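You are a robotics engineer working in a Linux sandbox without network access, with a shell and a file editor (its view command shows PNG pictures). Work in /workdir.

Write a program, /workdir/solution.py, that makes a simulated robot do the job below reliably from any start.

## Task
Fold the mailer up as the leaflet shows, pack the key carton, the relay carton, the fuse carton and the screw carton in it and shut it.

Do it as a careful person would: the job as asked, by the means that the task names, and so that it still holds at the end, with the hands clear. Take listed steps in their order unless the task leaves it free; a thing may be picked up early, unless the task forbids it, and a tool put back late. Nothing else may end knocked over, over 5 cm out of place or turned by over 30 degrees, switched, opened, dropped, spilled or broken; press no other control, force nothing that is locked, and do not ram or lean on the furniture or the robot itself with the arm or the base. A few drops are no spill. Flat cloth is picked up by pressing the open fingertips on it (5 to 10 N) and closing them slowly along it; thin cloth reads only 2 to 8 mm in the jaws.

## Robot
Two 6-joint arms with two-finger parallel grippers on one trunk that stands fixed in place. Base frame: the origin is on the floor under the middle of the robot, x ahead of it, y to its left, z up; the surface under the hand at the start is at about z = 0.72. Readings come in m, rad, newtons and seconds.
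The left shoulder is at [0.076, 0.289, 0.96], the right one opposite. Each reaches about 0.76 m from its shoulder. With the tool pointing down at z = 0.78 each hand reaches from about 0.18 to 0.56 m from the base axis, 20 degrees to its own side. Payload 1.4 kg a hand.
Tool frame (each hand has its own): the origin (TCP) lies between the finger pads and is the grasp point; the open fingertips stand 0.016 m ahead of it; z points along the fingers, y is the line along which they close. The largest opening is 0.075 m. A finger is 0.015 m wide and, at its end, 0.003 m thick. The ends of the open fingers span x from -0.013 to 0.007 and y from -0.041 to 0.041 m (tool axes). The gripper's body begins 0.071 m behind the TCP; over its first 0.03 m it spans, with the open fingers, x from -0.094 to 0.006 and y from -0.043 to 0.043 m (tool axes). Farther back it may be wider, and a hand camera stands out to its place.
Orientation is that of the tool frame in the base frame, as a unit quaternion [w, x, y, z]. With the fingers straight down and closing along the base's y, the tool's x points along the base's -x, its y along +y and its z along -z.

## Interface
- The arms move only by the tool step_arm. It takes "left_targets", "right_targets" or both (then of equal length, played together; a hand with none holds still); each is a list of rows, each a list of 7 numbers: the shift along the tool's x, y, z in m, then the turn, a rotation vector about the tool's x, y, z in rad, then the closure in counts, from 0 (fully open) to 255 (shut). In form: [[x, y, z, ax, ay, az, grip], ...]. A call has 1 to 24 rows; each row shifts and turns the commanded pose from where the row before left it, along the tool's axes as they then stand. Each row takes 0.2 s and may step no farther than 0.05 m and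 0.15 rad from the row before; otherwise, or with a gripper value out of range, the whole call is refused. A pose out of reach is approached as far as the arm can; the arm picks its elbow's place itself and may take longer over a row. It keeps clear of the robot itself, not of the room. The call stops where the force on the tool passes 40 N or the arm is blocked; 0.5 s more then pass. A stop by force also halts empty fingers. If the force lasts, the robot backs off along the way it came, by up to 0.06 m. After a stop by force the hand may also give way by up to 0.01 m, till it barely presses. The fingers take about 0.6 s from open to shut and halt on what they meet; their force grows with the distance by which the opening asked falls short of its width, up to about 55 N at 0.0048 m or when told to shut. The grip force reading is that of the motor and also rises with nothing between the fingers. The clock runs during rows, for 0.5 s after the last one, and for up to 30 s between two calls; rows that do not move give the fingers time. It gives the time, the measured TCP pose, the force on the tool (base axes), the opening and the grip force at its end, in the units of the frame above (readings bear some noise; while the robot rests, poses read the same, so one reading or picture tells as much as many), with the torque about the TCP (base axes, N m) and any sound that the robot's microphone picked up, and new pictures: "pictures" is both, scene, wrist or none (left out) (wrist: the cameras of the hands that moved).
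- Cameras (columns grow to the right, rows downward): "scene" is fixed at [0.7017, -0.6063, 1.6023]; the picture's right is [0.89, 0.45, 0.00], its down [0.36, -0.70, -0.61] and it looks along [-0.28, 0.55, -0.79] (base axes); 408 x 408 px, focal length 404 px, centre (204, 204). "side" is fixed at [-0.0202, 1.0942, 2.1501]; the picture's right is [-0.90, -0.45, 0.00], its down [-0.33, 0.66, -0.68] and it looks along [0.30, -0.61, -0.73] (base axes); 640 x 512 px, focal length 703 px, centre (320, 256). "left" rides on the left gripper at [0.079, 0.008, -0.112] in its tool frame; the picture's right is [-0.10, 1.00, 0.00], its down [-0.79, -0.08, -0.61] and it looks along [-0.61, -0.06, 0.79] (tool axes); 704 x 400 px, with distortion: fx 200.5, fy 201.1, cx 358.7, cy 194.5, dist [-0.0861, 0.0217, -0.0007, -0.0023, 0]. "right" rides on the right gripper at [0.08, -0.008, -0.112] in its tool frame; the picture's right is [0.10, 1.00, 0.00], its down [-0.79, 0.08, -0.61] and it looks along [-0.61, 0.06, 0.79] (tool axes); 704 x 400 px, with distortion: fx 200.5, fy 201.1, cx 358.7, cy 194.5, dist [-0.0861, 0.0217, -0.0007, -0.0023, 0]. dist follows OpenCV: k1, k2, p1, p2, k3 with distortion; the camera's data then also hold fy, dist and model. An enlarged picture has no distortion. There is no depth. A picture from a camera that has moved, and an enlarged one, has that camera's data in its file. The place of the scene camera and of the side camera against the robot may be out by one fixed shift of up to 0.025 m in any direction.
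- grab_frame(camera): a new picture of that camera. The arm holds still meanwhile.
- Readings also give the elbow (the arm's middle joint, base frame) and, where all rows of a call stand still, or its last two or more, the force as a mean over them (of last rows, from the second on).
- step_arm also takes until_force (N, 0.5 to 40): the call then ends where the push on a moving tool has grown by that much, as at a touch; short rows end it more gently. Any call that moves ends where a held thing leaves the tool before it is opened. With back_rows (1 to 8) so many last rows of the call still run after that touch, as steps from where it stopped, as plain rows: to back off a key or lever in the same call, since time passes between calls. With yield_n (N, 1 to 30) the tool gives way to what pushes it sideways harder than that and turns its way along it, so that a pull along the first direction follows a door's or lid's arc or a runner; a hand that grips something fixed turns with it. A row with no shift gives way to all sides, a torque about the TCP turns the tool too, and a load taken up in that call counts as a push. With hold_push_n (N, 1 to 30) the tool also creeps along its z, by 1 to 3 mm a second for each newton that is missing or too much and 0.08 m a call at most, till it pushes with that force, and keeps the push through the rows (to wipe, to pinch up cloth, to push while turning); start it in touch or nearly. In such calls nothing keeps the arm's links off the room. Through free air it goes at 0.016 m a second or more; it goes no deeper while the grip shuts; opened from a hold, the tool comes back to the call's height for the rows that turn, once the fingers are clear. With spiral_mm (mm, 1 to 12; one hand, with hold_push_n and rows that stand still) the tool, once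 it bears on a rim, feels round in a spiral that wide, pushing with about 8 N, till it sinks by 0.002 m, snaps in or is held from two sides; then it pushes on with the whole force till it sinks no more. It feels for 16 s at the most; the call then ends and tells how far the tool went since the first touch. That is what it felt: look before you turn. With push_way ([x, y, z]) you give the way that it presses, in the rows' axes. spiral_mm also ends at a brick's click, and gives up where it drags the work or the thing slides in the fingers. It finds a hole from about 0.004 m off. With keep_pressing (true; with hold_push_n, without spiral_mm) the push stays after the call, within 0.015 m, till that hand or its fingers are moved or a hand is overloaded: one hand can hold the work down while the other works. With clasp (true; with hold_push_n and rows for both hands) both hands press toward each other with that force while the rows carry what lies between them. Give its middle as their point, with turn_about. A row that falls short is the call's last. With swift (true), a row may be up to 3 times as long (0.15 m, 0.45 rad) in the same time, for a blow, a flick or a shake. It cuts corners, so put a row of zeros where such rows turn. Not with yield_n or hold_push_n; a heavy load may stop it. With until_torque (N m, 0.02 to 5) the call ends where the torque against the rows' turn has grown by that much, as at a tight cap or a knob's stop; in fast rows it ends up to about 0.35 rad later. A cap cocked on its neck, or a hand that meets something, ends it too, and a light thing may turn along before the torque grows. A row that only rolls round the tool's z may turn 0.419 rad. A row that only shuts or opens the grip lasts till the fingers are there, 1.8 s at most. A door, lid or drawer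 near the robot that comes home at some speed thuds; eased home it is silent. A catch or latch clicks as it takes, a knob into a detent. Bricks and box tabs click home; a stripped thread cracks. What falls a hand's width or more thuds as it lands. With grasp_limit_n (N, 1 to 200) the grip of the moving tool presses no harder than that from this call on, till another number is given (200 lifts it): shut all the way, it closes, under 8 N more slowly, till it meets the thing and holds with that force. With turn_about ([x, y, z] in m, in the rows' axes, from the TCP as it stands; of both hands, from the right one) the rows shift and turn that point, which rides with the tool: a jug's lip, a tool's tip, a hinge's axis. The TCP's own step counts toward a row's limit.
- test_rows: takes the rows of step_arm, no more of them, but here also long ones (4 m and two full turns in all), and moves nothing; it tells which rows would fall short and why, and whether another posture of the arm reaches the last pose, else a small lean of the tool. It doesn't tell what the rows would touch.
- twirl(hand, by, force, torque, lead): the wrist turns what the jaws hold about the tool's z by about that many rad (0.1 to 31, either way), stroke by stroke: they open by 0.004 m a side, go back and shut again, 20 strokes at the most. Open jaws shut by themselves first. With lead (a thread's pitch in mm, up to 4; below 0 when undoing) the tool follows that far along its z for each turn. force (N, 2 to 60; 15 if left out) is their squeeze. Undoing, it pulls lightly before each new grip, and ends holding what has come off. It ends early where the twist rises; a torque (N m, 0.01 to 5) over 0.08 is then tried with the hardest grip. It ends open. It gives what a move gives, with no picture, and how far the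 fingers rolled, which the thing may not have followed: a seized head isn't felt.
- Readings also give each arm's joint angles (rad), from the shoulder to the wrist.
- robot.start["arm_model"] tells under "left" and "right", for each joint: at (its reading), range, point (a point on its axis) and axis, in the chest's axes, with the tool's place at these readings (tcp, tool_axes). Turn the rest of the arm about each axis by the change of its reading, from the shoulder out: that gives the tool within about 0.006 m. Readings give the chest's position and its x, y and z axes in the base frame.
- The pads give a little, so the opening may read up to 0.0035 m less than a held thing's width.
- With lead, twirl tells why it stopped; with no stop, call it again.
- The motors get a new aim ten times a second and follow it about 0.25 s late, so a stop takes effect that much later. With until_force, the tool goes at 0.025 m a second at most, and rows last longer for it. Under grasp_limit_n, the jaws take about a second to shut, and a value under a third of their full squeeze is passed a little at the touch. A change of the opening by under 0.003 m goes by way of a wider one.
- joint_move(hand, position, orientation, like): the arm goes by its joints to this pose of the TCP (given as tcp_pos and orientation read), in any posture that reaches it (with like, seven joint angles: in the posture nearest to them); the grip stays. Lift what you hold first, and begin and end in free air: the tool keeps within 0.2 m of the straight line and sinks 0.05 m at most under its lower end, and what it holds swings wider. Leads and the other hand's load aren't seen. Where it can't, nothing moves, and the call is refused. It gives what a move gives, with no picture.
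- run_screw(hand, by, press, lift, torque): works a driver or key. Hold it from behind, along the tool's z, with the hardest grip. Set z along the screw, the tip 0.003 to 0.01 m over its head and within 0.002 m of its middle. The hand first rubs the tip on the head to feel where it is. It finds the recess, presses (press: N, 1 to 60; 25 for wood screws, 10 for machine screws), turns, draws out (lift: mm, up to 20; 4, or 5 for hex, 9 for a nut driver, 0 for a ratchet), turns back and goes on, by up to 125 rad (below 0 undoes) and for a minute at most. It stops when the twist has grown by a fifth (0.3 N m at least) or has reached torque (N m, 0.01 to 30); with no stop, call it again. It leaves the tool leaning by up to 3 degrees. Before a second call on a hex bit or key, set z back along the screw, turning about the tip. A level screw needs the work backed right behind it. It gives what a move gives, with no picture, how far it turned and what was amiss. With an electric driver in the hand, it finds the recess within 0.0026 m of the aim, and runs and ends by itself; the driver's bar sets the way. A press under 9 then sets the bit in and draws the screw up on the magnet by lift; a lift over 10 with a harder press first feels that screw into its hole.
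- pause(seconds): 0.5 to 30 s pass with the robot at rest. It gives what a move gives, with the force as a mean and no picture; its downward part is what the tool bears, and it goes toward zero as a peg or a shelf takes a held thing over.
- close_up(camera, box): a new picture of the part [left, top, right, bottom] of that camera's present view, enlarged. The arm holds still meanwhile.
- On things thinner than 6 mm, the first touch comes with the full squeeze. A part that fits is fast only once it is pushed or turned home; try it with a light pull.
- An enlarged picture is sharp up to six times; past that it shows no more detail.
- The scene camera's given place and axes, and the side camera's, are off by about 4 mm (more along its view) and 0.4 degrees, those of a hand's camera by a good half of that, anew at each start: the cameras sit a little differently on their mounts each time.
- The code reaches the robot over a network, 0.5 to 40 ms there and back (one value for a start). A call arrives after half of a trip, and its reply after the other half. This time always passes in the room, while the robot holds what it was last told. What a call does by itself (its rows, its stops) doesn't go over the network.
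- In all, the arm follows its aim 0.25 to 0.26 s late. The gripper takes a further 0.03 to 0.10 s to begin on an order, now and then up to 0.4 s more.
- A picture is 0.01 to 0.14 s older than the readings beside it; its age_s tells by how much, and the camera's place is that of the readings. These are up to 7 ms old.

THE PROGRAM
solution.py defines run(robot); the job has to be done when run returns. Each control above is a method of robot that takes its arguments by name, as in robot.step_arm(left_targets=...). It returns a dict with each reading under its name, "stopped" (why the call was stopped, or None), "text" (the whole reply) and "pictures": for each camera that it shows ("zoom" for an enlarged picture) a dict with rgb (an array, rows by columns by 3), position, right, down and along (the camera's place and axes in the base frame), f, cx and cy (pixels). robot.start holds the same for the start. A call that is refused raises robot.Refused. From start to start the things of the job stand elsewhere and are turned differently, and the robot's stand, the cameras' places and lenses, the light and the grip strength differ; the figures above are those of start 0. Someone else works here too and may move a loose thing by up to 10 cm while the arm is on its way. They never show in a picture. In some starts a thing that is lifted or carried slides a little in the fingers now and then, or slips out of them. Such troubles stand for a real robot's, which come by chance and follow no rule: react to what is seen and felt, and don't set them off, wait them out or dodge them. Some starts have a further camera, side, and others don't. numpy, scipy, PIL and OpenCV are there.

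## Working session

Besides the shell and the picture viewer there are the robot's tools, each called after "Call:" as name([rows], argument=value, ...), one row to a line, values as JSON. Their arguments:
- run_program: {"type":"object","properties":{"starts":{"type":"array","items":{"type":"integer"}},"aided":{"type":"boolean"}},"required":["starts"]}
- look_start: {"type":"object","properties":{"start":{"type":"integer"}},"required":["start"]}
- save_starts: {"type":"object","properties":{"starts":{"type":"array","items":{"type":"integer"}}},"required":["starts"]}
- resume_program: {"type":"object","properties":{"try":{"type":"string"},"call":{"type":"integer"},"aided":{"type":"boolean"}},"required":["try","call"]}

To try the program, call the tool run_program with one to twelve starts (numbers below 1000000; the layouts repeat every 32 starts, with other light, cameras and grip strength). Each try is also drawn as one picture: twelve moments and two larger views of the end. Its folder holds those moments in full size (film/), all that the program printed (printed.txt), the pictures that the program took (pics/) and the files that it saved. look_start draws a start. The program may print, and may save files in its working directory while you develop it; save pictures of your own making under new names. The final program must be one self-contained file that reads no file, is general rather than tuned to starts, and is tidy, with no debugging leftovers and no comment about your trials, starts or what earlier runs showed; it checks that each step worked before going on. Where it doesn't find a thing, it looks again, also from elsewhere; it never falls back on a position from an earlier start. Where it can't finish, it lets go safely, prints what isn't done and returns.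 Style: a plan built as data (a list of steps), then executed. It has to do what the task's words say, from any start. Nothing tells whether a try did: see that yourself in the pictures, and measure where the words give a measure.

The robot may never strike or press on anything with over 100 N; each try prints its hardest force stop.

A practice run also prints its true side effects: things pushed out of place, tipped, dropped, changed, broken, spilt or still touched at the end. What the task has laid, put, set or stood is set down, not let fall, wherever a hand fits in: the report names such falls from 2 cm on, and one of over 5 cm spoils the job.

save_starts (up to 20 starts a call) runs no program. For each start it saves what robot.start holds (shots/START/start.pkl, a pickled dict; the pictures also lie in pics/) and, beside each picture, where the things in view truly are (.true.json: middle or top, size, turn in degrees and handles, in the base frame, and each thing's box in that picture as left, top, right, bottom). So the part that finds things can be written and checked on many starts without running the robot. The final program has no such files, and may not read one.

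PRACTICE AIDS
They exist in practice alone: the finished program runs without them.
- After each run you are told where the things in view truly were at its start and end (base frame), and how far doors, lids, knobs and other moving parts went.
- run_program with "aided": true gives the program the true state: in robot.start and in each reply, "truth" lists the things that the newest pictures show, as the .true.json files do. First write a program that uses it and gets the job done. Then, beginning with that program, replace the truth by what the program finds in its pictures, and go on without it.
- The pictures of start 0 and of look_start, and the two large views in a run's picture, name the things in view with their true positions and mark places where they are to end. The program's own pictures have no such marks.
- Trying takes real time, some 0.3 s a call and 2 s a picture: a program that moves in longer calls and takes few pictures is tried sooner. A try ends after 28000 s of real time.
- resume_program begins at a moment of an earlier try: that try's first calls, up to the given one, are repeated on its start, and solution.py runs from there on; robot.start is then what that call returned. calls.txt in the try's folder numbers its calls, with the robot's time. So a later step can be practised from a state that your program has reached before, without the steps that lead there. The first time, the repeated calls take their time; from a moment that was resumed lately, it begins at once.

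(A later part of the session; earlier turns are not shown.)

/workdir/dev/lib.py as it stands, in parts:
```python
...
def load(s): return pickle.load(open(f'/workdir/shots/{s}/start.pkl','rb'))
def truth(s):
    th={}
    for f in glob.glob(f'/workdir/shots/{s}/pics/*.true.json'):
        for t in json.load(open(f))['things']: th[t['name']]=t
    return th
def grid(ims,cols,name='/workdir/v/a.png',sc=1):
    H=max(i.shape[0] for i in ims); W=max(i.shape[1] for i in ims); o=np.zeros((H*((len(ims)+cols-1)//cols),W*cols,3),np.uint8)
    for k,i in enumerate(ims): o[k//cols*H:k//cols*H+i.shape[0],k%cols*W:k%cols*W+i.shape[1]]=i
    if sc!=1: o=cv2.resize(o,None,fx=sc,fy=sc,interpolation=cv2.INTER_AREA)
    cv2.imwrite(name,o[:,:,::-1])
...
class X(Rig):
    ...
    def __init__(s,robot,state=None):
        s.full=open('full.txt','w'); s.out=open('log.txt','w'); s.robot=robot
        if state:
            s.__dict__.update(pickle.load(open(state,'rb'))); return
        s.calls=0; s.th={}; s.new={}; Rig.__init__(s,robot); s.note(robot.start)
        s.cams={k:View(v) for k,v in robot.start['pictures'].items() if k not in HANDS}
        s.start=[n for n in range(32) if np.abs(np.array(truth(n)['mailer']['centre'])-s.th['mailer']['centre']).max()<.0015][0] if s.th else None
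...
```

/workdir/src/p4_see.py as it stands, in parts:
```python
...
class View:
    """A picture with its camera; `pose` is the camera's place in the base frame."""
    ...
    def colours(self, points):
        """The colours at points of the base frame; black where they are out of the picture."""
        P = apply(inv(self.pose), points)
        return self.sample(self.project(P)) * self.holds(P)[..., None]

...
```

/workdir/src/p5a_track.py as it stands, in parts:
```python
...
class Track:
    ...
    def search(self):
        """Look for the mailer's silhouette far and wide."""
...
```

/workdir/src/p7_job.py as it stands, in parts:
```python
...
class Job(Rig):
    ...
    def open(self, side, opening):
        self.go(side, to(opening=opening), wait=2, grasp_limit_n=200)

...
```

```bash
cd /workdir; echo "=== 174"; grep "== 8" -A12 runs/096_start174/trace.txt | cut -c1-200 | head -42; echo "=== 179";  grep "== 9" -A22 runs/096_start179/trace.txt | cut -c1-200 | head -50
```

```text
=== 174
== 8 lift the back wall
#89 154s start_back:86 R[120,120,110] e[0,0,0] F[1,-2,0] 
#90 156s pinch_up:21 R[73,197,35] e[-1,0,0] F[0,-3,0] 
#92 159s pinch_up:23 R[68,194,-1] e[-6,-3,-1] F[4,2,19] 
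#93 165s pinch_up:25 R[69,196,2] e[-6,-1,2] F[0,0,1] gap66.1 STOP stopped in row 2 (right hand): the arm was blocked (hand on something outside); the commanded pose is now the measured one
>>   #93 165s pinch_up:25 R[69,196,2] e[-6,-1,2] F[0,0,1] gap66.1 STOP stopped in row 2 (right hand): the arm was blocked (hand on something outside); the commanded pose is now the measured one
>> 8 start_back() #88-93 FAIL stopped in row 2 (right hand): the arm was blocked (hand on something outside); the commanded pose is now the measured one
>>     lfe-37  d[8,-9],-1.7
#96 169s - L[-205,-25,118] e[-1,0,-1] F[0,-1,0] R[73,196,2] e[4,2,0] F[1,-3,3] 
#97 171s - L[-205,-25,118] e[-1,0,-1] F[1,-1,0] R[67,193,2] e[-2,-1,1] F[0,-1,1] 
#98 173s - L[-231,-26,188] e[0,0,-1] F[0,0,-1] R[79,172,61] e[-3,-6,-11] F[-1,1,0] 
#101 176s - R[81,175,126] e[-1,-3,-4] F[0,-1,0] L[-231,-26,189] e[0,0,0] F[0,0,-1] 
#102 178s - R[199,-39,120] e[0,-1,0] F[0,1,0] L[-202,-24,118] e[-1,-2,-2] F[-1,-1,0] 
--
== 8 lift the back wall
#106 190s start_back:85 L[-201,-30,120] e[-1,0,0] F[1,1,-1] 
#107 192s start_back:86 R[120,118,103] e[0,-2,-7] F[-1,1,-1] 
#108 194s pinch_up:21 R[75,197,35] e[1,0,0] F[0,-2,0] 
#110 198s pinch_up:23 R[72,194,1] e[-3,-1,2] F[0,-1,1] STOP stopped in row 13 (right hand): the arm was blocked (hand on something outside); the commanded pose is now the measured one
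>>   #110 198s pinch_up:23 R[72,194,1] e[-3,-1,2] F[0,-1,1] STOP stopped in row 13 (right hand): the arm was blocked (hand on something outside); the commanded pose is now the measured one
>> 8 start_back() #105-110 FAIL stopped in row 13 (right hand): the arm was blocked (hand on something outside); the commanded pose is now the measured one
>>     lfe-37  d[8,-7],-1.6
#113 200s - L[-202,-32,120] e[-1,-1,0] F[1,2,-1] R[72,194,1] e[0,1,0] F[-1,1,5] 
#114 201s - L[-202,-32,120] e[-1,-1,0] F[0,2,0] R[72,194,1] e[0,0,0] F[1,-3,4] 
#115 203s - L[-227,-32,192] e[1,0,1] F[1,1,0] R[83,171,60] e[-3,-6,-12] F[0,2,0] 
#118 206s - R[85,175,125] e[0,-2,-5] F[0,-1,-1] L[-227,-32,192] e[0,0,1] F[1,0,-1] 
#119 208s - R[195,-57,119] e[0,-1,-1] F[0,2,-1] L[-203,-6,119] e[0,-2,-1] F[-1,-1,1] 
--
== 8 lift the back wall
#123 221s start_back:85 L[-200,-30,121] e[0,0,1] F[0,1,0] 
#124 223s start_back:86 R[118,114,98] e[-2,-6,-12] F[-1,5,0] 
#125 225s pinch_up:21 R[71,206,44] e[-3,9,9] F[0,0,1] 
#127 228s pinch_up:23 R[67,185,0] e[-5,-1,-1] F[5,0,19] 
#128 234s pinch_up:25 R[66,185,1] e[-6,-2,1] F[0,-1,2] gap61.0 STOP stopped in row 2 (right hand): the arm was blocked (hand on something outside); the commanded pose is now the measured one
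>>   #128 234s pinch_up:25 R[66,185,1] e[-6,-2,1] F[0,-1,2] gap61.0 STOP stopped in row 2 (right hand): the arm was blocked (hand on something outside); the commanded pose is now the measured one
>> 8 start_back() #122-128 FAIL stopped in row 2 (right hand): the arm was blocked (hand on something outside); the commanded pose is now the measured one
>>     lfe-37  d[12,2],-1.6
#131 236s - L[-200,-31,122] e[0,0,1] F[0,2,-1] R[69,186,2] e[2,1,-1] F[1,-1,2] gap32.0 
#132 238s - L[-200,-31,121] e[0,0,1] F[1,1,-1] R[70,187,2] e[3,2,0] F[0,1,0] 
#133 240s - L[-229,-33,192] e[-2,-1,0] F[0,0,-2] R[79,164,62] e[-1,-5,-11] F[0,2,0] 
#136 243s - R[79,167,128] e[-1,-2,-2] F[1,1,0] L[-228,-33,192] e[-1,-1,1] F[0,-1,0] 
--
=== 179
== 9 fold the back wall up
#132 232s fold_back:110 L[-200,-32,118] e[0,-2,-2] F[1,0,0] 
#133 235s fold_back:110 R[192,188,34] e[12,-14,20] F[2,-3,0] !!room[-0.14  1.58  0.45  0.67  0.55  0.36] L[-184,-21,42] e[-4,-6,40] F[-1,0,-1] STOP stopped in row 7 (right hand): the force on the tool
>>   #133 235s fold_back:110 R[192,188,34] e[12,-14,20] F[2,-3,0] !!room[-0.14  1.58  0.45  0.67  0.55  0.36] L[-184,-21,42] e[-4,-6,40] F[-1,0,-1] STOP stopped in row 7 (right hand): the force on the
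>> 9 fold_back() #131-133 FAIL stopped in row 7 (right hand): the force on the tool passed its limit at 40 N (the readings are from after the stop); the commanded pose is now the me
>>     rw15 lfe-36  d[31,13],-2.8
#136 237s - L[-183,-21,43] e[1,0,0] F[-1,0,0] R[192,178,6] e[0,-1,-12] F[1,4,-2] 
#137 238s - L[-183,-21,43] e[1,0,0] F[0,0,0] R[192,176,4] e[0,-2,-14] F[3,5,-1] 
#138 240s - L[-208,-18,120] e[1,2,6] F[0,0,0] R[226,169,82] e[-1,1,3] F[1,4,-1] !!room[-0.24  1.44  0.45  1.04  0.56  0.15] 
>>   #138 240s - L[-208,-18,120] e[1,2,6] F[0,0,0] R[226,169,82] e[-1,1,3] F[1,4,-1] !!room[-0.24  1.44  0.45  1.04  0.56  0.15] 
#141 243s - R[219,144,98] e[-8,-24,-32] F[-5,-13,-1] !!room[-0.24  1.34  0.45  1.11  0.56  0.17] L[-209,-22,128] e[0,-2,-2] F[0,0,-1] 
>>   #141 243s - R[219,144,98] e[-8,-24,-32] F[-5,-13,-1] !!room[-0.24  1.34  0.45  1.11  0.56  0.17] L[-209,-22,128] e[0,-2,-2] F[0,0,-1] 
#142 246s - R[198,-38,117] e[0,-1,-3] F[-1,2,1] L[-202,-22,120] e[-1,0,0] F[0,-1,0] STOP stopped in row 8 (right hand): the arm was blocked; the commanded pose is now the measured one
>>   #142 246s - R[198,-38,117] e[0,-1,-3] F[-1,2,1] L[-202,-22,120] e[-1,0,0] F[0,-1,0] STOP stopped in row 8 (right hand): the arm was blocked; the commanded pose is now the measured one
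#144 248s - L[-201,-22,121] e[0,0,0] F[1,2,-1] R[198,-39,115] e[0,-1,-1] F[1,2,0] 
#145 249s - L[-201,-22,121] e[0,0,0] F[0,1,0] R[197,-42,114] e[-1,-4,-2] F[0,2,0] 
#146 251s - L[-229,-25,191] e[-1,-1,-1] F[1,0,-2] R[223,-48,184] e[-2,-6,-3] F[0,-1,0] 
#149 254s - R[225,-41,193] e[0,0,6] F[-2,-2,-1] L[-229,-24,192] e[-1,-1,0] F[0,-1,-1] 
#150 255s - R[199,-37,119] e[0,0,-1] F[0,1,0] L[-201,-22,119] e[0,0,-1] F[0,1,0] 
#152 262s see_back:70 R[241,129,106] e[1,-1,-14] F[-5,-12,-1] !!room[-0.2   1.27  0.45  1.32  0.83 -0.21] L[-62,-18,2] e[-7,-3,0] F[-5,-2,28] 
>>   #152 262s see_back:70 R[241,129,106] e[1,-1,-14] F[-5,-12,-1] !!room[-0.2   1.27  0.45  1.32  0.83 -0.21] L[-62,-18,2] e[-7,-3,0] F[-5,-2,28] 
>>   see#153 0.60/147 mv[0,-6],-0.7 d[30,8],-3.5 B33 lbe-0 rbe-0 rw15 
== 8 lift the back wall
== 9 fold the back wall up
#154 269s fold_back:110 L[-201,-30,119] e[-1,0,-1] F[0,-1,-1] 
#155 273s fold_back:110 R[176,189,4] e[-4,-13,-10] F[-3,-12,3] !!room[-0.15  1.58  0.45  0.72  0.55  0.32] L[-184,-14,4] e[-4,1,2] F[-2,-2,26] 
>>   #155 273s fold_back:110 R[176,189,4] e[-4,-13,-10] F[-3,-12,3] !!room[-0.15  1.58  0.45  0.72  0.55  0.32] L[-184,-14,4] e[-4,1,2] F[-2,-2,26] 
#157 279s fold_back:111 R[75,51,129] e[0,-4,-2] F[0,4,1] 
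#158 281s fold_back:112 R[72,26,100] e[0,-6,-2] F[-1,4,0] 
#159 282s fold_back:112 R[70,22,70] e[0,-3,-3] F[0,1,2] 
#160 283s fold_back:112 R[71,20,56] e[3,-6,-2] F[0,1,3] 
#161 284s fold_back:112 R[66,23,41] e[1,-4,-5] F[0,1,2] 
#162 287s bend_home:38 R[83,46,8] e[18,32,-21] F[0,8,10] 
#164 294s fold_back:114 R[210,96,126] e[0,1,1] F[0,-2,1] 
#165 296s fold_back:115 R[200,-24,122] e[0,6,2] F[0,1,0] 
#166 299s fold_back:116 L[-200,-28,120] e[0,2,0] F[1,2,0] 
#167 300s fold_back:116 R[200,-34,118] e[0,1,-2] F[0,2,0] L[-202,-26,119] e[-1,-1,-1] F[1,-2,0] 
>>   see#169 0.75/639 mv[-4,-14],-0.5 d[24,-6],-4.0 B71 lbe-2 rbe-2 
>> 9 fold_back #153 300s
== 10 bring the mailer within reach of both hands
== 11 fold the right back ear in
#170 306s fold_ear:139 R[112,111,16] e[0,-3,-2] F[0,-2,1] L[-183,-14,4] e[-3,1,2] F[-2,-1,27] 
#172 314s fold_ear:140 R[57,56,22] e[1,0,-1] F[0,-2,2] 
#173 319s fold_ear:141 R[198,-31,120] e[-2,-1,0] F[1,0,-1] 
>>   see#174 0.75/313 mv[-2,-2],0.6 d[22,-8],-3.4 F85 B58 rbe85 
>> 11 fold_ear #169 319s
```

```bash
cd /workdir; python3 - <<'E'
import cv2,numpy as np,glob
fs=['runs/096_start171/z139.png','runs/096_start177/z156.png','runs/096_start179/z134.png']
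fs=[sorted(glob.glob(f'runs/096_start{s}/z*.png'))[k] for s,k in ((171,0),(177,2),(179,1))]
print(fs)
ims=[cv2.resize(cv2.imread(f),(480,480)) for f in fs]
ims2=[cv2.resize(cv2.imread(sorted(glob.glob(f'runs/096_start{s}/film/*.png'))[k]),(480,480)) for s,k in ((171,9),(177,5),(179,5))]
cv2.imwrite('v/a.png',np.vstack([np.hstack(ims),np.hstack(ims2)]))
E
```

```text
['runs/096_start171/z138.png', 'runs/096_start177/z155.png', 'runs/096_start179/z133.png']
```

View /workdir/v/a.png

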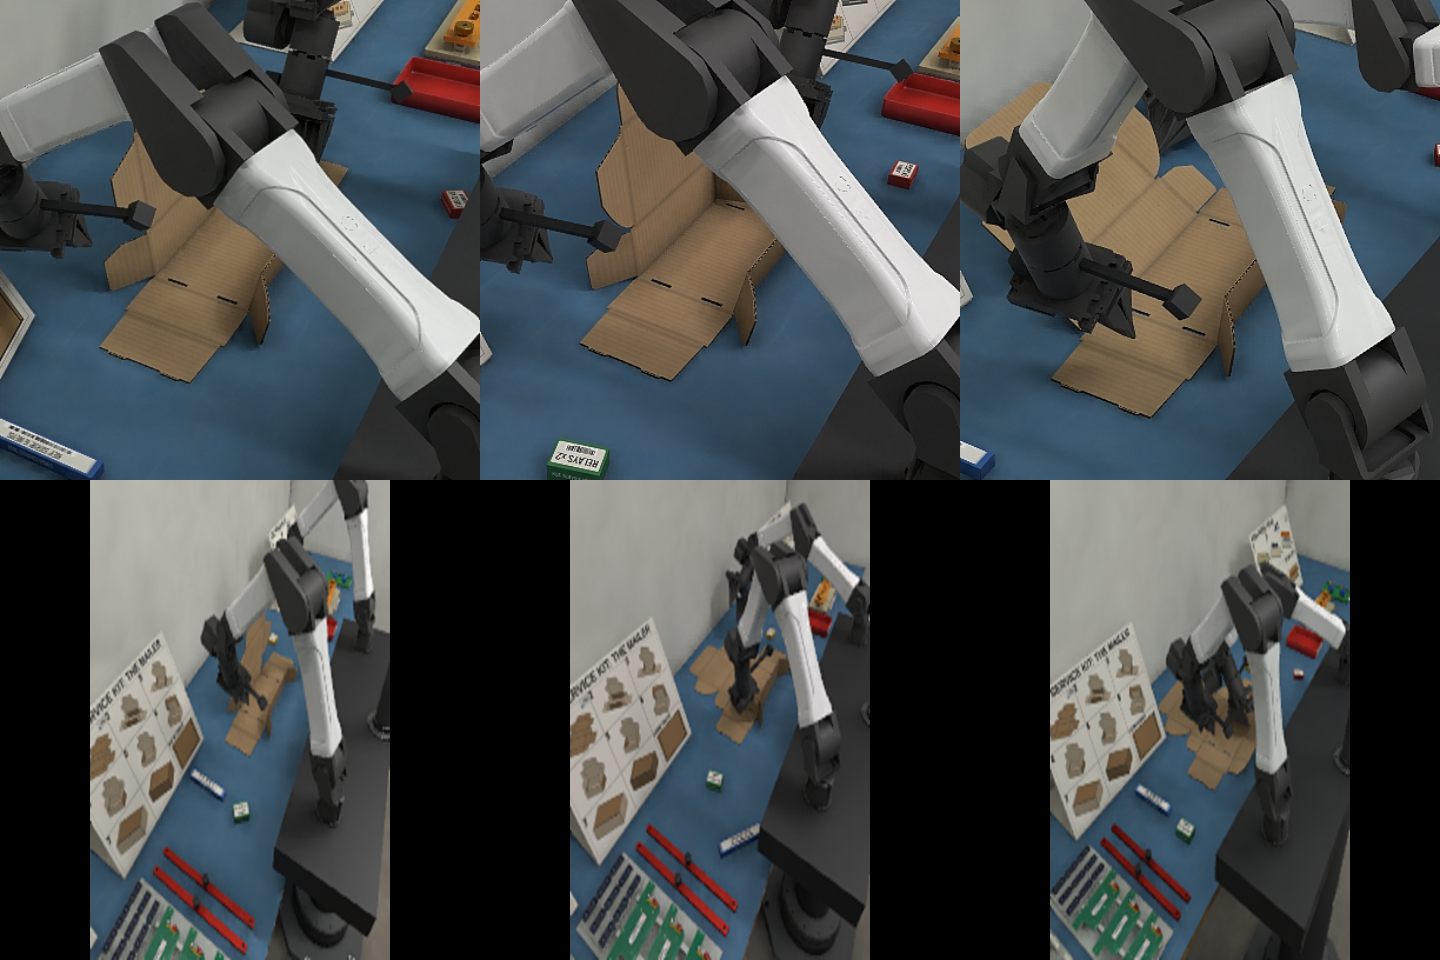

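```bash
cd /workdir/dev; python3 - <<'E'
from lib import *
names=Counter()
for n in range(32):
    for k in truth(n): names[k]+=1
print({k:v for k,v in names.items() if not k.startswith('mailer ')})
E
cat ../src/p5b_bench.py | sed -n 1,55p; grep -h "^#13[678] " -A22 ../runs/096_start171/full.txt | grep "left_force\|left_joint\|^#\|stopped\|left_tcp\|left_elbow" | cut -c1-200;  grep -h "^#1\(33\|41\|52\) " -A22 ../runs/096_start179/full.txt | grep "right_force\|right_joint\|^#\|stopped\|right_tcp\|right_elbow\|right_ori" | cut -c1-200
```

```text
{'mailer': 32, 'key carton': 32, 'relay carton': 32, 'fuse carton': 32, 'screw carton': 32, 'scrap tray': 4, 'display circuit board': 5, 'hold-down bar': 5}


# ---------------------------------------------------------------- seeing the cartons and the bench

CARTONS = {  # length, width between the fingers, height
    'key': (138, 24, 16), 'relay': (50, 36, 21), 'fuse': (30, 42, 16), 'screw': (34, 46, 16)}
BENCH_TINT = (.21, .34, .45)
LABEL_SHARE = .87
LIKELY, SURE = .55, .64


def rectangle(T, length, width):
    return apply(T, np.array([(1, 1, 0), (-1, 1, 0), (-1, -1, 0), (1, -1, 0)]) * (length / 2, width / 2, 0))


def balanced(view, points):
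    """The view's colours at these points, scaled so that the bench comes out as BENCH_TINT."""
    return (view.colours(points) / bench_colour(view.image) * BENCH_TINT).astype(np.float32)


def likeness(rgb, name):
    """From 0 to 1: how much the colours look like those of a carton, of its label or of the bench."""
    r, g, b = np.moveaxis(rgb / (rgb.sum(-1, keepdims=True) + .05), -1, 0)
    excess = {'key': (b - g - 1.3 * abs(g - r)) / .03, 'relay': (g - np.maximum(r, b)) / .06,
              'fuse': (r - g - 1.3 * np.maximum(g - b, 0)) / .05, 'screw': (g - b - 1.7 * abs(r - g)) / .03,
              'label': np.minimum((rgb.min(-1) - .17) / .08, (rgb.min(-1) / (rgb.max(-1) + .01) - .68) / .12),
              'bench': 1 + (.05 - np.hypot(r - BENCH_TINT[0], b - BENCH_TINT[2] + .02)) / .06}[name]
    return np.clip(excess - .15, 0, 1).astype(np.float32)


def correlate(image, weights):
    return cv2.matchTemplate(image, weights.astype(np.float32), cv2.TM_CCORR)


def match_carton(view, name, centre, span, cell, yaws, base=BENCH):
    """The best match of a carton's white label and coloured rim within `span` of `centre`: its score and pose."""
    length, width, height = CARTONS[name]
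    half, span = int((np.hypot(length, width) / 2 + 20) / cell), int(span / cell)
    grid = np.moveaxis(np.mgrid[-span - half:span + half + 1, -span - half:span + half + 1], 0, -1) * cell + centre[:2]
    rgb = balanced(view, np.dstack([grid, np.full(grid.shape[:2], base + height)]))
    white, colour = cv2.morphologyEx(likeness(rgb, 'label'), cv2.MORPH_CLOSE, np.ones((int(7 / cell) | 1,) * 2)), likeness(rgb, name)
    offsets, best = np.moveaxis(np.mgrid[-half:half + 1, -half:half + 1], 0, -1) * cell, []
    for yaw in yaws:
        out = (np.abs(offsets @ turn((0, 0, 1), yaw)[:2, :2]) - np.array([length, width]) / 2 * LABEL_SHARE).max(-1)
        label, rim, around = (mask / mask.sum() for mask in (np.clip(.5 - out / cell, 0, 1), (out > 0) & (out < 8), (out > 8) & (out < 20)))
        score = correlate(white, label - rim) * np.clip(.2 + correlate(colour, rim) / (.08 if name == 'key' else .2), 0, 1)
        score -= correlate(white + .5 * colour, around) if base == BENCH else 0
        i, j = np.unravel_index(score.argmax(), score.shape)
        best.append((score[i, j], *(centre[:2] + (np.array([i, j]) - span) * cell), yaw))
    score, x, y, yaw = max(best)
    return score, flat_frame(x, y, yaw, base)


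def sight_carton(view, name, centre, span, base=BENCH):
    T = match_carton(view, name, centre, span, 3, range(0, 180, 6 if name == 'key' else 15), base)[1]
#136 taken
#137 t: 280.2
left_tcp_pos: [0.389, 0.1304, 0.8564]
left_force: [1.2, 0.1, 0.5]
left_joint angles: [0.255, 0.401, 0.0, 1.923, 0.538, 1.073, 0.051]
left_elbow: [0.1808, 0.2709, 1.2041]
#138 t: 283.0
left_tcp_pos: [0.5355, 0.0746, 0.7939]
left_force: [-0.4, 0.0, -0.2]
left_joint angles: [0.232, 1.03, 0.0, 1.192, 0.555, 1.002, 0.572]
left_elbow: [0.2987, 0.2418, 1.0976]
stopped in row 12 (left hand): the force on the tool passed its limit at 40 N (the readings are from after the stop); the commanded pose is now the measured one
#133 t: 234.9
right_tcp_pos: [0.6187, -0.2446, 0.768]
right_orientation: [0.117, 0.111, 0.849, 0.503]
right_force: [-3.0, -1.8, 0.1]
right_joint angles: [-0.173, 1.573, 0.0, 0.4, 0.833, 0.517, 0.284]
right_elbow: [0.3397, -0.3508, 0.9608]
stopped in row 7 (right hand): the force on the tool passed its limit at 40 N (the readings are from after the stop); the commanded pose is now the measured one
#141 t: 243.3
right_tcp_pos: [0.5813, -0.2775, 0.8306]
right_orientation: [0.06, 0.155, 0.86, 0.483]
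right_force: [-12.8, 4.4, -1.5]
right_joint angles: [-0.239, 1.358, 0.0, 0.559, 1.126, 0.557, 0.175]
right_elbow: [0.3299, -0.3646, 1.0169]
#152 t: 262.1
right_tcp_pos: [0.5742, -0.2969, 0.8423]
right_orientation: [0.127, -0.028, 0.932, 0.337]
right_force: [-11.7, 4.1, -1.4]
right_joint angles: [-0.197, 1.244, 0.0, 0.546, 1.234, 0.841, -0.213]
right_elbow: [0.3238, -0.3534, 1.0474]
```

```bash
cd /workdir/dev; sed -n 55,90p ../src/p5b_bench.py; cat > /tmp/top.py <<'E'
import sys; sys.path.insert(0,'/workdir/dev')
from lib import *
ims=[]
for n in map(int,sys.argv[1:]):
    st=load(n); v=View(st['pictures']['side' if 'side' in st['pictures'] else 'scene'])
    X,Y=np.meshgrid(np.arange(900,100,-2.),np.arange(600,-600,-2.),indexing='ij')
    im=np.clip(v.colours(np.dstack([X,Y,np.full(X.shape,BENCH)]))*255,0,255).astype(np.uint8).copy()
    for x in range(200,901,100): cv2.line(im,(0,(900-x)//2),(599,(900-x)//2),(255,255,0),1); cv2.putText(im,str(x),(2,(900-x)//2+12),0,.4,(255,0,0))
    for y in range(-400,401,200): cv2.line(im,((600-y)//2,0),((600-y)//2,399),(255,255,0),1); cv2.putText(im,str(y),((600-y)//2,395),0,.4,(255,0,0))
    cv2.putText(im,str(n),(560,20),0,.7,(255,0,0),2); ims.append(im)
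grid(ims,2)
E
python3 /tmp/top.py 11 17 18 19 30 7
```

```text
    T = match_carton(view, name, centre, span, 3, range(0, 180, 6 if name == 'key' else 15), base)[1]
    return match_carton(view, name, T[:3, 3], 6, .6, yaw_of(T) + np.arange(-12, 12.1, 1.5), base)


class Bench:
    """A map of the bench top: where it is bare, and its near edge."""
    CELL, ORIGIN, SHAPE = 5, np.array([60, -700]), (180, 280)

    def __init__(self, views, loose):
        """`loose` are the outlines of the things that will be moved away."""
        self.points = np.moveaxis(np.indices(self.SHAPE), 0, -1) * self.CELL + self.ORIGIN
        blue = np.array([likeness(balanced(v, np.dstack([self.points, np.full(self.SHAPE, BENCH)])), 'bench') > .5 for v in views])
        bare = cv2.morphologyEx(blue.any(0).astype(np.uint8), cv2.MORPH_OPEN, np.ones((3, 3))) > 0
        rows = np.where(bare[:, 70:170].any(0), bare[:, 70:170].argmax(0), 0)
        self.edge = self.ORIGIN[0] + self.CELL * (np.percentile(rows, 35) - .5)
        taken = ~bare & ~self.stamp(loose, 20) & (self.points[..., 0] > self.edge + 25)
        self.taken = cv2.morphologyEx(taken.astype(np.uint8), cv2.MORPH_OPEN, np.ones((2, 2))) > 0
        self.free = self.CELL * (distance_transform_edt(~self.taken) - distance_transform_edt(self.taken))

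    def clearance(self, place):
        """How far the flat blank at this place is from anything that has to stay."""
        points = apply(place, np.c_[EDGES[:, 1:3], np.zeros(len(EDGES))])[:, :2]
        return self.free[tuple(np.clip((points - self.ORIGIN) / self.CELL + .5, 0, np.array(self.SHAPE) - 1).astype(int).T)].min()

    def stamp(self, outlines, margin=0):
        mask = np.zeros(self.SHAPE, np.uint8)
        for outline in outlines:
            cv2.fillPoly(mask, [np.round((outline[:, :2] - self.ORIGIN)[:, ::-1] * 16 / self.CELL).astype(np.int32)], 1, shift=4)
        return cv2.dilate(mask, cv2.getStructuringElement(cv2.MORPH_ELLIPSE, (2 * (margin // self.CELL) + 1,) * 2)) > 0


def footprint(place):
    return [apply(place, np.c_[outline, np.zeros(len(outline))]) for _, _, _, outline in PANELS.values()]
```

View /workdir/v/a.png

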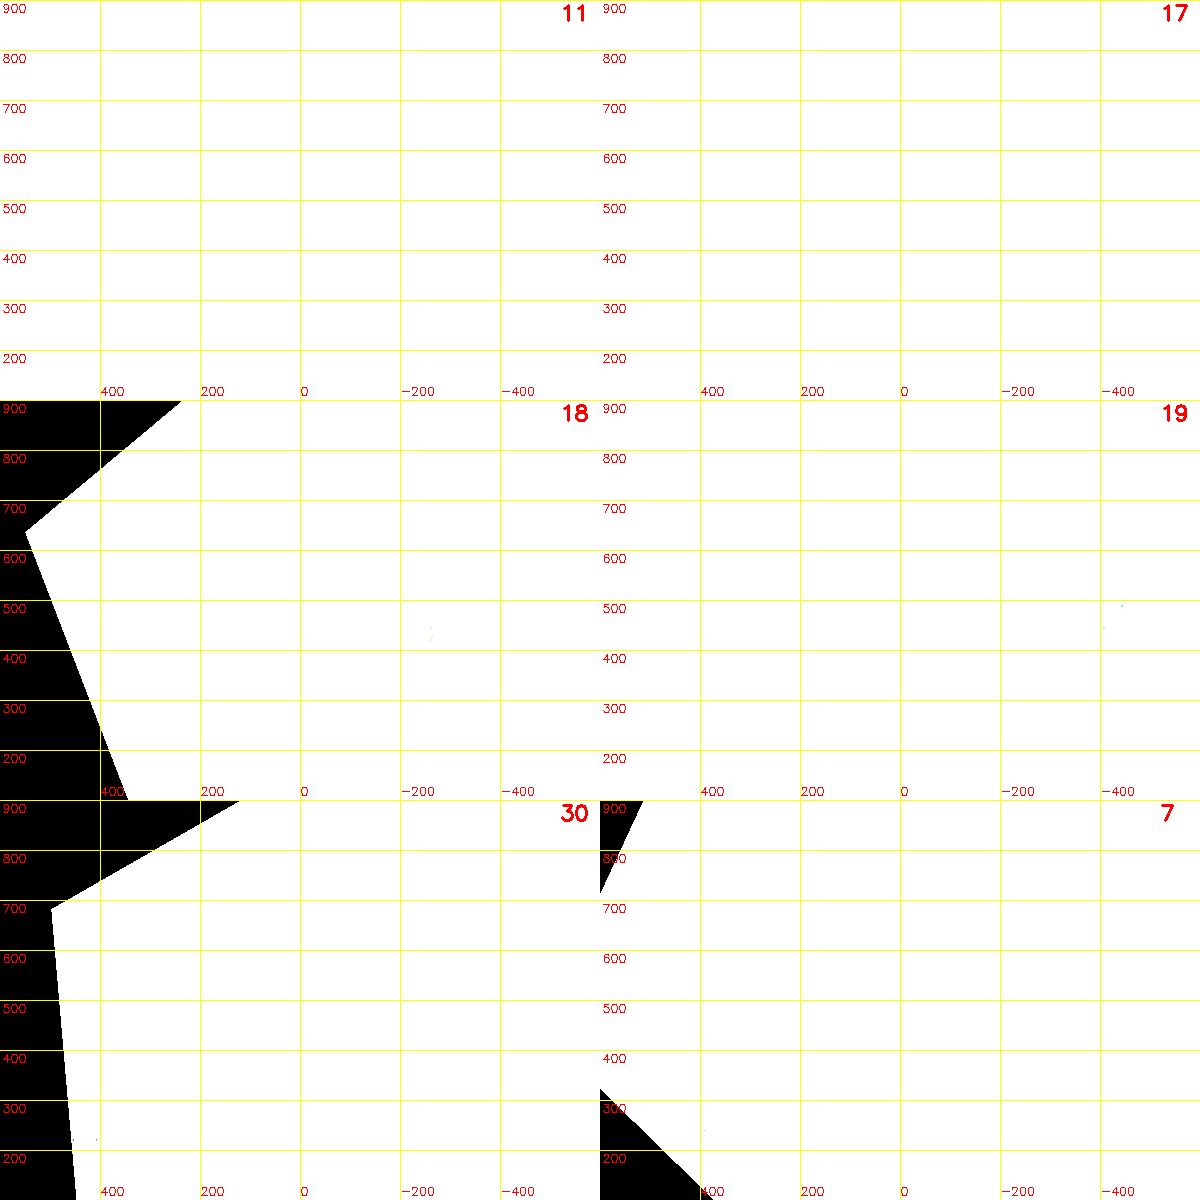

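```bash
cd /workdir/dev; sed -i 's/BENCH)\]))\*255,0,255)/BENCH)])),0,255)/; s/^grid(ims,2)/grid(ims,2,sc=.85)/' /tmp/top.py; python3 /tmp/top.py 11 17 18 19 30 7
```

```text
(no output)
```

View /workdir/v/a.png

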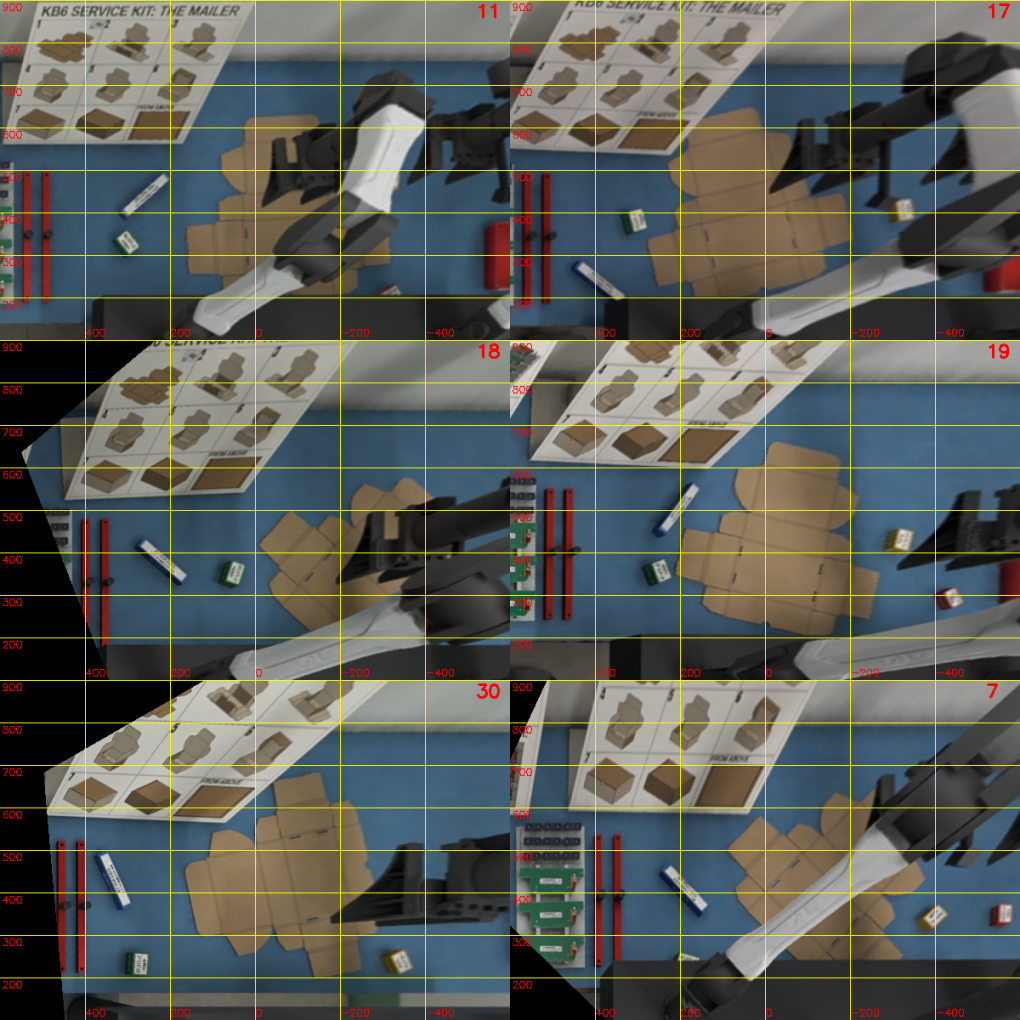

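```bash
cd /workdir; r=runs/096_start; grep -B4 "FAIL" ${r}173/trace.txt | grep -v "^>>   #" | cut -c1-175; grep -h "^#" -A22 ${r}173/full.txt | grep -B12 "passed its limit" | grep "right_joint\|^#"; echo; grep -B5 "FAIL" ${r}162/trace.txt | grep -v "^>>   #"| cut -c1-175; echo; grep -B7 -A14 "20 fold_side.*FAIL" ${r}189/trace.txt | grep -v "^>>   #"| cut -c1-175; echo; grep -h -B1 "^9 fold_back #" ${r}*/log.txt | grep -o " B[0-9]*" | tr -d '\n'; echo;  grep -h -B1 "^18 square_back #" ${r}*/log.txt | grep -o "F[0-9()]* B[0-9()]*" | tr '\n' ,
```

```text
#44 65s minding:107 L[-384,-347,170] e[0,-1,1] F[-1,0,1] R[233,114,33] e[0,-2,-1] F[0,-1,-1] 
#45 67s lift:72 R[232,117,96] e[-2,0,1] F[0,0,-1] 
#48 70s minding:116 R[233,117,96] e[-1,0,1] F[-1,1,-1] 
>>   minding:118#49 f [412,-308] d[8,13],2
>> 4 clear('fuse',) #34-49 FAIL stopped in row 3 (right hand): the held thing left the tool; the commanded pose is now the measured one
--
#59 86s pick:55 R[234,106,64] e[1,-1,0] F[0,0,2] 
>>   pick:56#60 f [412,-307] d[8,14],2
#61 88s pick:63 R[233,104,5] e[2,-2,1] F[0,0,1] gap74.5 
#62 93s pick:65 R[234,103,2] e[2,-3,-2] F[0,1,-1] 
>> 4 clear('fuse',) #56-62 FAIL the fuse carton was missed
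--
#143 255s fold_back:110 L[-201,-32,117] e[-1,-2,-3] F[1,2,0] 
#144 260s fold_back:110 R[178,205,11] e[-2,3,-3] F[1,1,-1] L[-183,-18,0] e[-3,-3,-2] F[1,2,21] 
#145 261s fold_back:111 R[161,197,3] e[86,142,-129] F[1,2,0] STOP stopped in row 3 (right hand): the force on the tool passed its limit at 40 N (the readings are from after th
>> 9 fold_back() #142-145 FAIL stopped in row 3 (right hand): the force on the tool passed its limit at 40 N (the readings are from after the stop); the commanded pose is now 
right_joint angles: [-0.215, 1.503, 0.0, 0.675, 0.749, 0.569, 0.351]

#350 665s pick:52 R[399,-74,85] e[0,-1,1] F[0,1,1] 
#351 666s pick:55 R[399,-76,64] e[0,-3,0] F[0,0,1] 
>>   pick:56#352 s [299,-399] d[-7,1],-1
#353 669s pick:63 R[398,-69,4] e[-2,-2,0] F[0,1,0] 
#354 674s pick:65 R[398,-71,3] e[-3,-5,-1] F[0,-1,1] 
>> 27 pack('screw',) #346-354 FAIL the screw carton was missed
--
#383 710s minding:107 L[-288,-21,123] e[-1,0,0] F[1,0,1] R[49,-29,91] e[0,-1,-1] F[1,0,0] 
#384 711s lift:72 R[49,-30,93] e[1,-1,-1] F[-1,0,-1] 
#387 714s minding:116 R[49,-29,94] e[1,-1,0] F[0,0,-1] 
>>   minding:118#388 s None
>> 27 pack('screw',) #363-388 FAIL stopped in row 12 (right hand): the held thing left the tool; the commanded pose is now the measured one

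#319 603s lock_side:276 L[-97,-8,22] e[2,4,0] F[0,1,-2] 
#320 604s lock_side:277 L[-99,-9,21] e[0,3,-1] F[-1,0,-3] 
#321 606s lock_side:279 L[-99,-8,22] e[0,4,0] F[0,2,8] 
#322 607s lock_side:279 L[-99,-6,22] e[0,6,0] F[0,2,15]  | heard: click, click
#323 609s lock_side:282 L[-99,-9,21] e[0,3,-1] F[1,1,-3] 
#324 610s lock_side:285 L[-99,-8,21] e[0,4,-1] F[1,0,0] STOP stopped in row 1 (right hand): the force on the tool passed its limit at 40 N (the readings are from after the sto
>> 20 fold_side(-1,) #299-324 FAIL stopped in row 1 (right hand): the force on the tool passed its limit at 40 N (the readings are from after the stop); the commanded pose is 
>>     li99 lo90 lfe90 lt80 rfe90 ri99 lbe90 ro90 rt80 F91  d[8,10],-1.1
#327 612s - L[-100,-8,21] e[0,0,0] F[1,1,0] R[68,-32,4] e[1,-1,-1] F[0,0,5] 
#328 613s - L[-99,-7,21] e[0,0,0] F[0,1,-1] R[67,-31,5] e[0,0,-1] F[0,0,6] 
#329 615s - L[-111,-21,94] e[0,0,0] F[-1,0,0] R[81,-42,76] e[2,-3,-3] F[1,0,-2] 
#332 618s - R[79,-40,128] e[0,0,-2] F[-1,0,-2] L[-112,-21,128] e[-1,0,-2] F[0,0,-1] 
#333 620s - R[200,-32,120] e[0,-2,0] F[0,-1,0] L[-200,-32,120] e[0,-2,0] F[-1,-2,0] 
>>   see#335 0.73/693 mv[0,0],0.1 d[9,10],-1.1 lo95(90) lt61(80) BAD li21(99) BAD [rw-2] [rt80] [ri99]
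== 20 fold the left side wall up and lock it
#336 623s fold_side:299 R[201,-31,120] e[0,-1,0] F[-1,0,0] L[-200,-32,120] e[0,-1,0] F[0,0,0] 
>>   see#338 0.72/679 mv[0,0],-0.0 d[8,10],-1.1 F90 B90 lo91 [rw-2] [rt80] [lt80] [ri99] [li99]
>> 20 fold_side #335 623s
== 21 press the right side wall home
#339 627s press_ridge:311 R[97,-1,90] e[-1,1,0] F[1,-2,0] 
#340 630s press_ridge:313 R[99,-4,66] e[1,-2,0] F[0,-1,22] 

 B96 B96 B93 B95 B94 B95 B71 B94 B96 B93 B95
F89 B88,F88 B88,F87 B88,F88 B88,F88 B88,F88 B88,F89 B88,F88 B88,F89 B88,
```

```bash
cd /workdir; cat dev/pin.py; for f in runs/096_start*/trace.txt; do python3 - $f <<'E'
import sys,re
o=[];cur=None
for l in open(sys.argv[1]):
    if l.startswith('== '): cur=l.split()[1]
    m=re.search(r'pinch_up:(\d+) R\[(.*?)\] e\[(.*?)\] F\[(.*?)\] (gap[\d.]+)?',l)
    if m and not l.startswith('>>'):
        if m[1]=='23': o.append(f'\n  {cur}: e{m[3]} F{m[4].split(",")[2]}')
        elif m[1] in('25','26','27'): o.append(f' {(m[5] or "gap0")[3:]}'+('!' if 'STOP' in l else ''))
print(sys.argv[1][14:17],''.join(o).replace('\n',' |'))
E
done
```

```text
import re,glob,sys
for f in sorted(glob.glob('/workdir/runs/*/trace.txt')):
    if int(f.split('/')[3][:3])<int(sys.argv[1]): continue
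    L=[l for l in open(f) if 'pinch_up' in l and not l.startswith('>>')]; o={}; cur=None; res=[]
    for l in L:
        m=re.search(r'R\[(-?\d+),(-?\d+),(-?\d+)\] e\[(-?\d+),(-?\d+),(-?\d+)\] F\[(-?\d+),(-?\d+),(-?\d+)\]( gap([\d.]+))?',l); v=list(map(int,m.groups()[:9]))
        if 25<v[2]<45: cur=['F' if v[1]<0 else 'W']; res.append(cur)
        if cur and m[11]: cur.append(f'{m[11]}/z{v[5]}')
    edge=re.search(r'edge(\d+)',open(f).read())
    print(f.split('/')[3],edge and edge[1],' | '.join(' '.join(c) for c in res if c[0] in sys.argv[2]))
160  |  7: e0,-1,1 F25 70.1 67.1 48.5 |  8: e-5,-4,2 F21 62.5 62.3 59.3
162  |  7: e0,-1,1 F23 70.2 66.8 52.5 |  8: e-6,-4,0 F19 71.0 66.3 60.5
169  |  7: e3,-1,0 F23 70.2 69.7 58.9 |  8: e-4,-4,1 F20 70.6 66.2 63.4
171  |  7: e1,-2,1 F23 72.8 67.6 50.1 |  8: e-5,-3,1 F19 69.1 64.3 57.2
173  |  7: e1,-1,0 F25 73.0 69.9 58.7 |  8: e-5,-4,2 F20 72.7 68.1 62.4
174  |  7: e0,0,0 F23 60.4 60.2 59.3 |  8: e-6,-3,-1 F19 66.1! |  8: e-3,-1,2 F1 |  8: e-5,-1,-1 F19 61.0! |  8: e-3,-1,2 F1 |  8: e-5,3,10 F1
177  |  7: e0,1,0 F24 69.1 68.1 42.3 |  8: e-6,-4,1 F20 66.7 64.7 0 |  8: e-7,-3,2 F22 68.8 63.6 55.8
179  |  7: e-1,-1,0 F23 66.1 64.7 37.4 |  8: e-7,-2,-2 F19 66.8 66.7 62.5
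180  |  7: e3,-3,1 F24 68.2 67.9 58.9 |  8: e-8,-5,0 F20 68.8 68.5 65.6
183  |  7: e0,0,1 F24 70.6 69.2 52.4 |  8: e-3,-4,2 F21 67.7 67.7 64.2
184  |  7: e1,-1,1 F23 72.4 69.7 40.4 |  8: e-7,0,0 F19 72.8 68.5 63.9
189  |  7: e2,-1,1 F24 70.8 67.9 29.5 |  8: e-5,-4,1 F21 59.8 59.3 57.5
```

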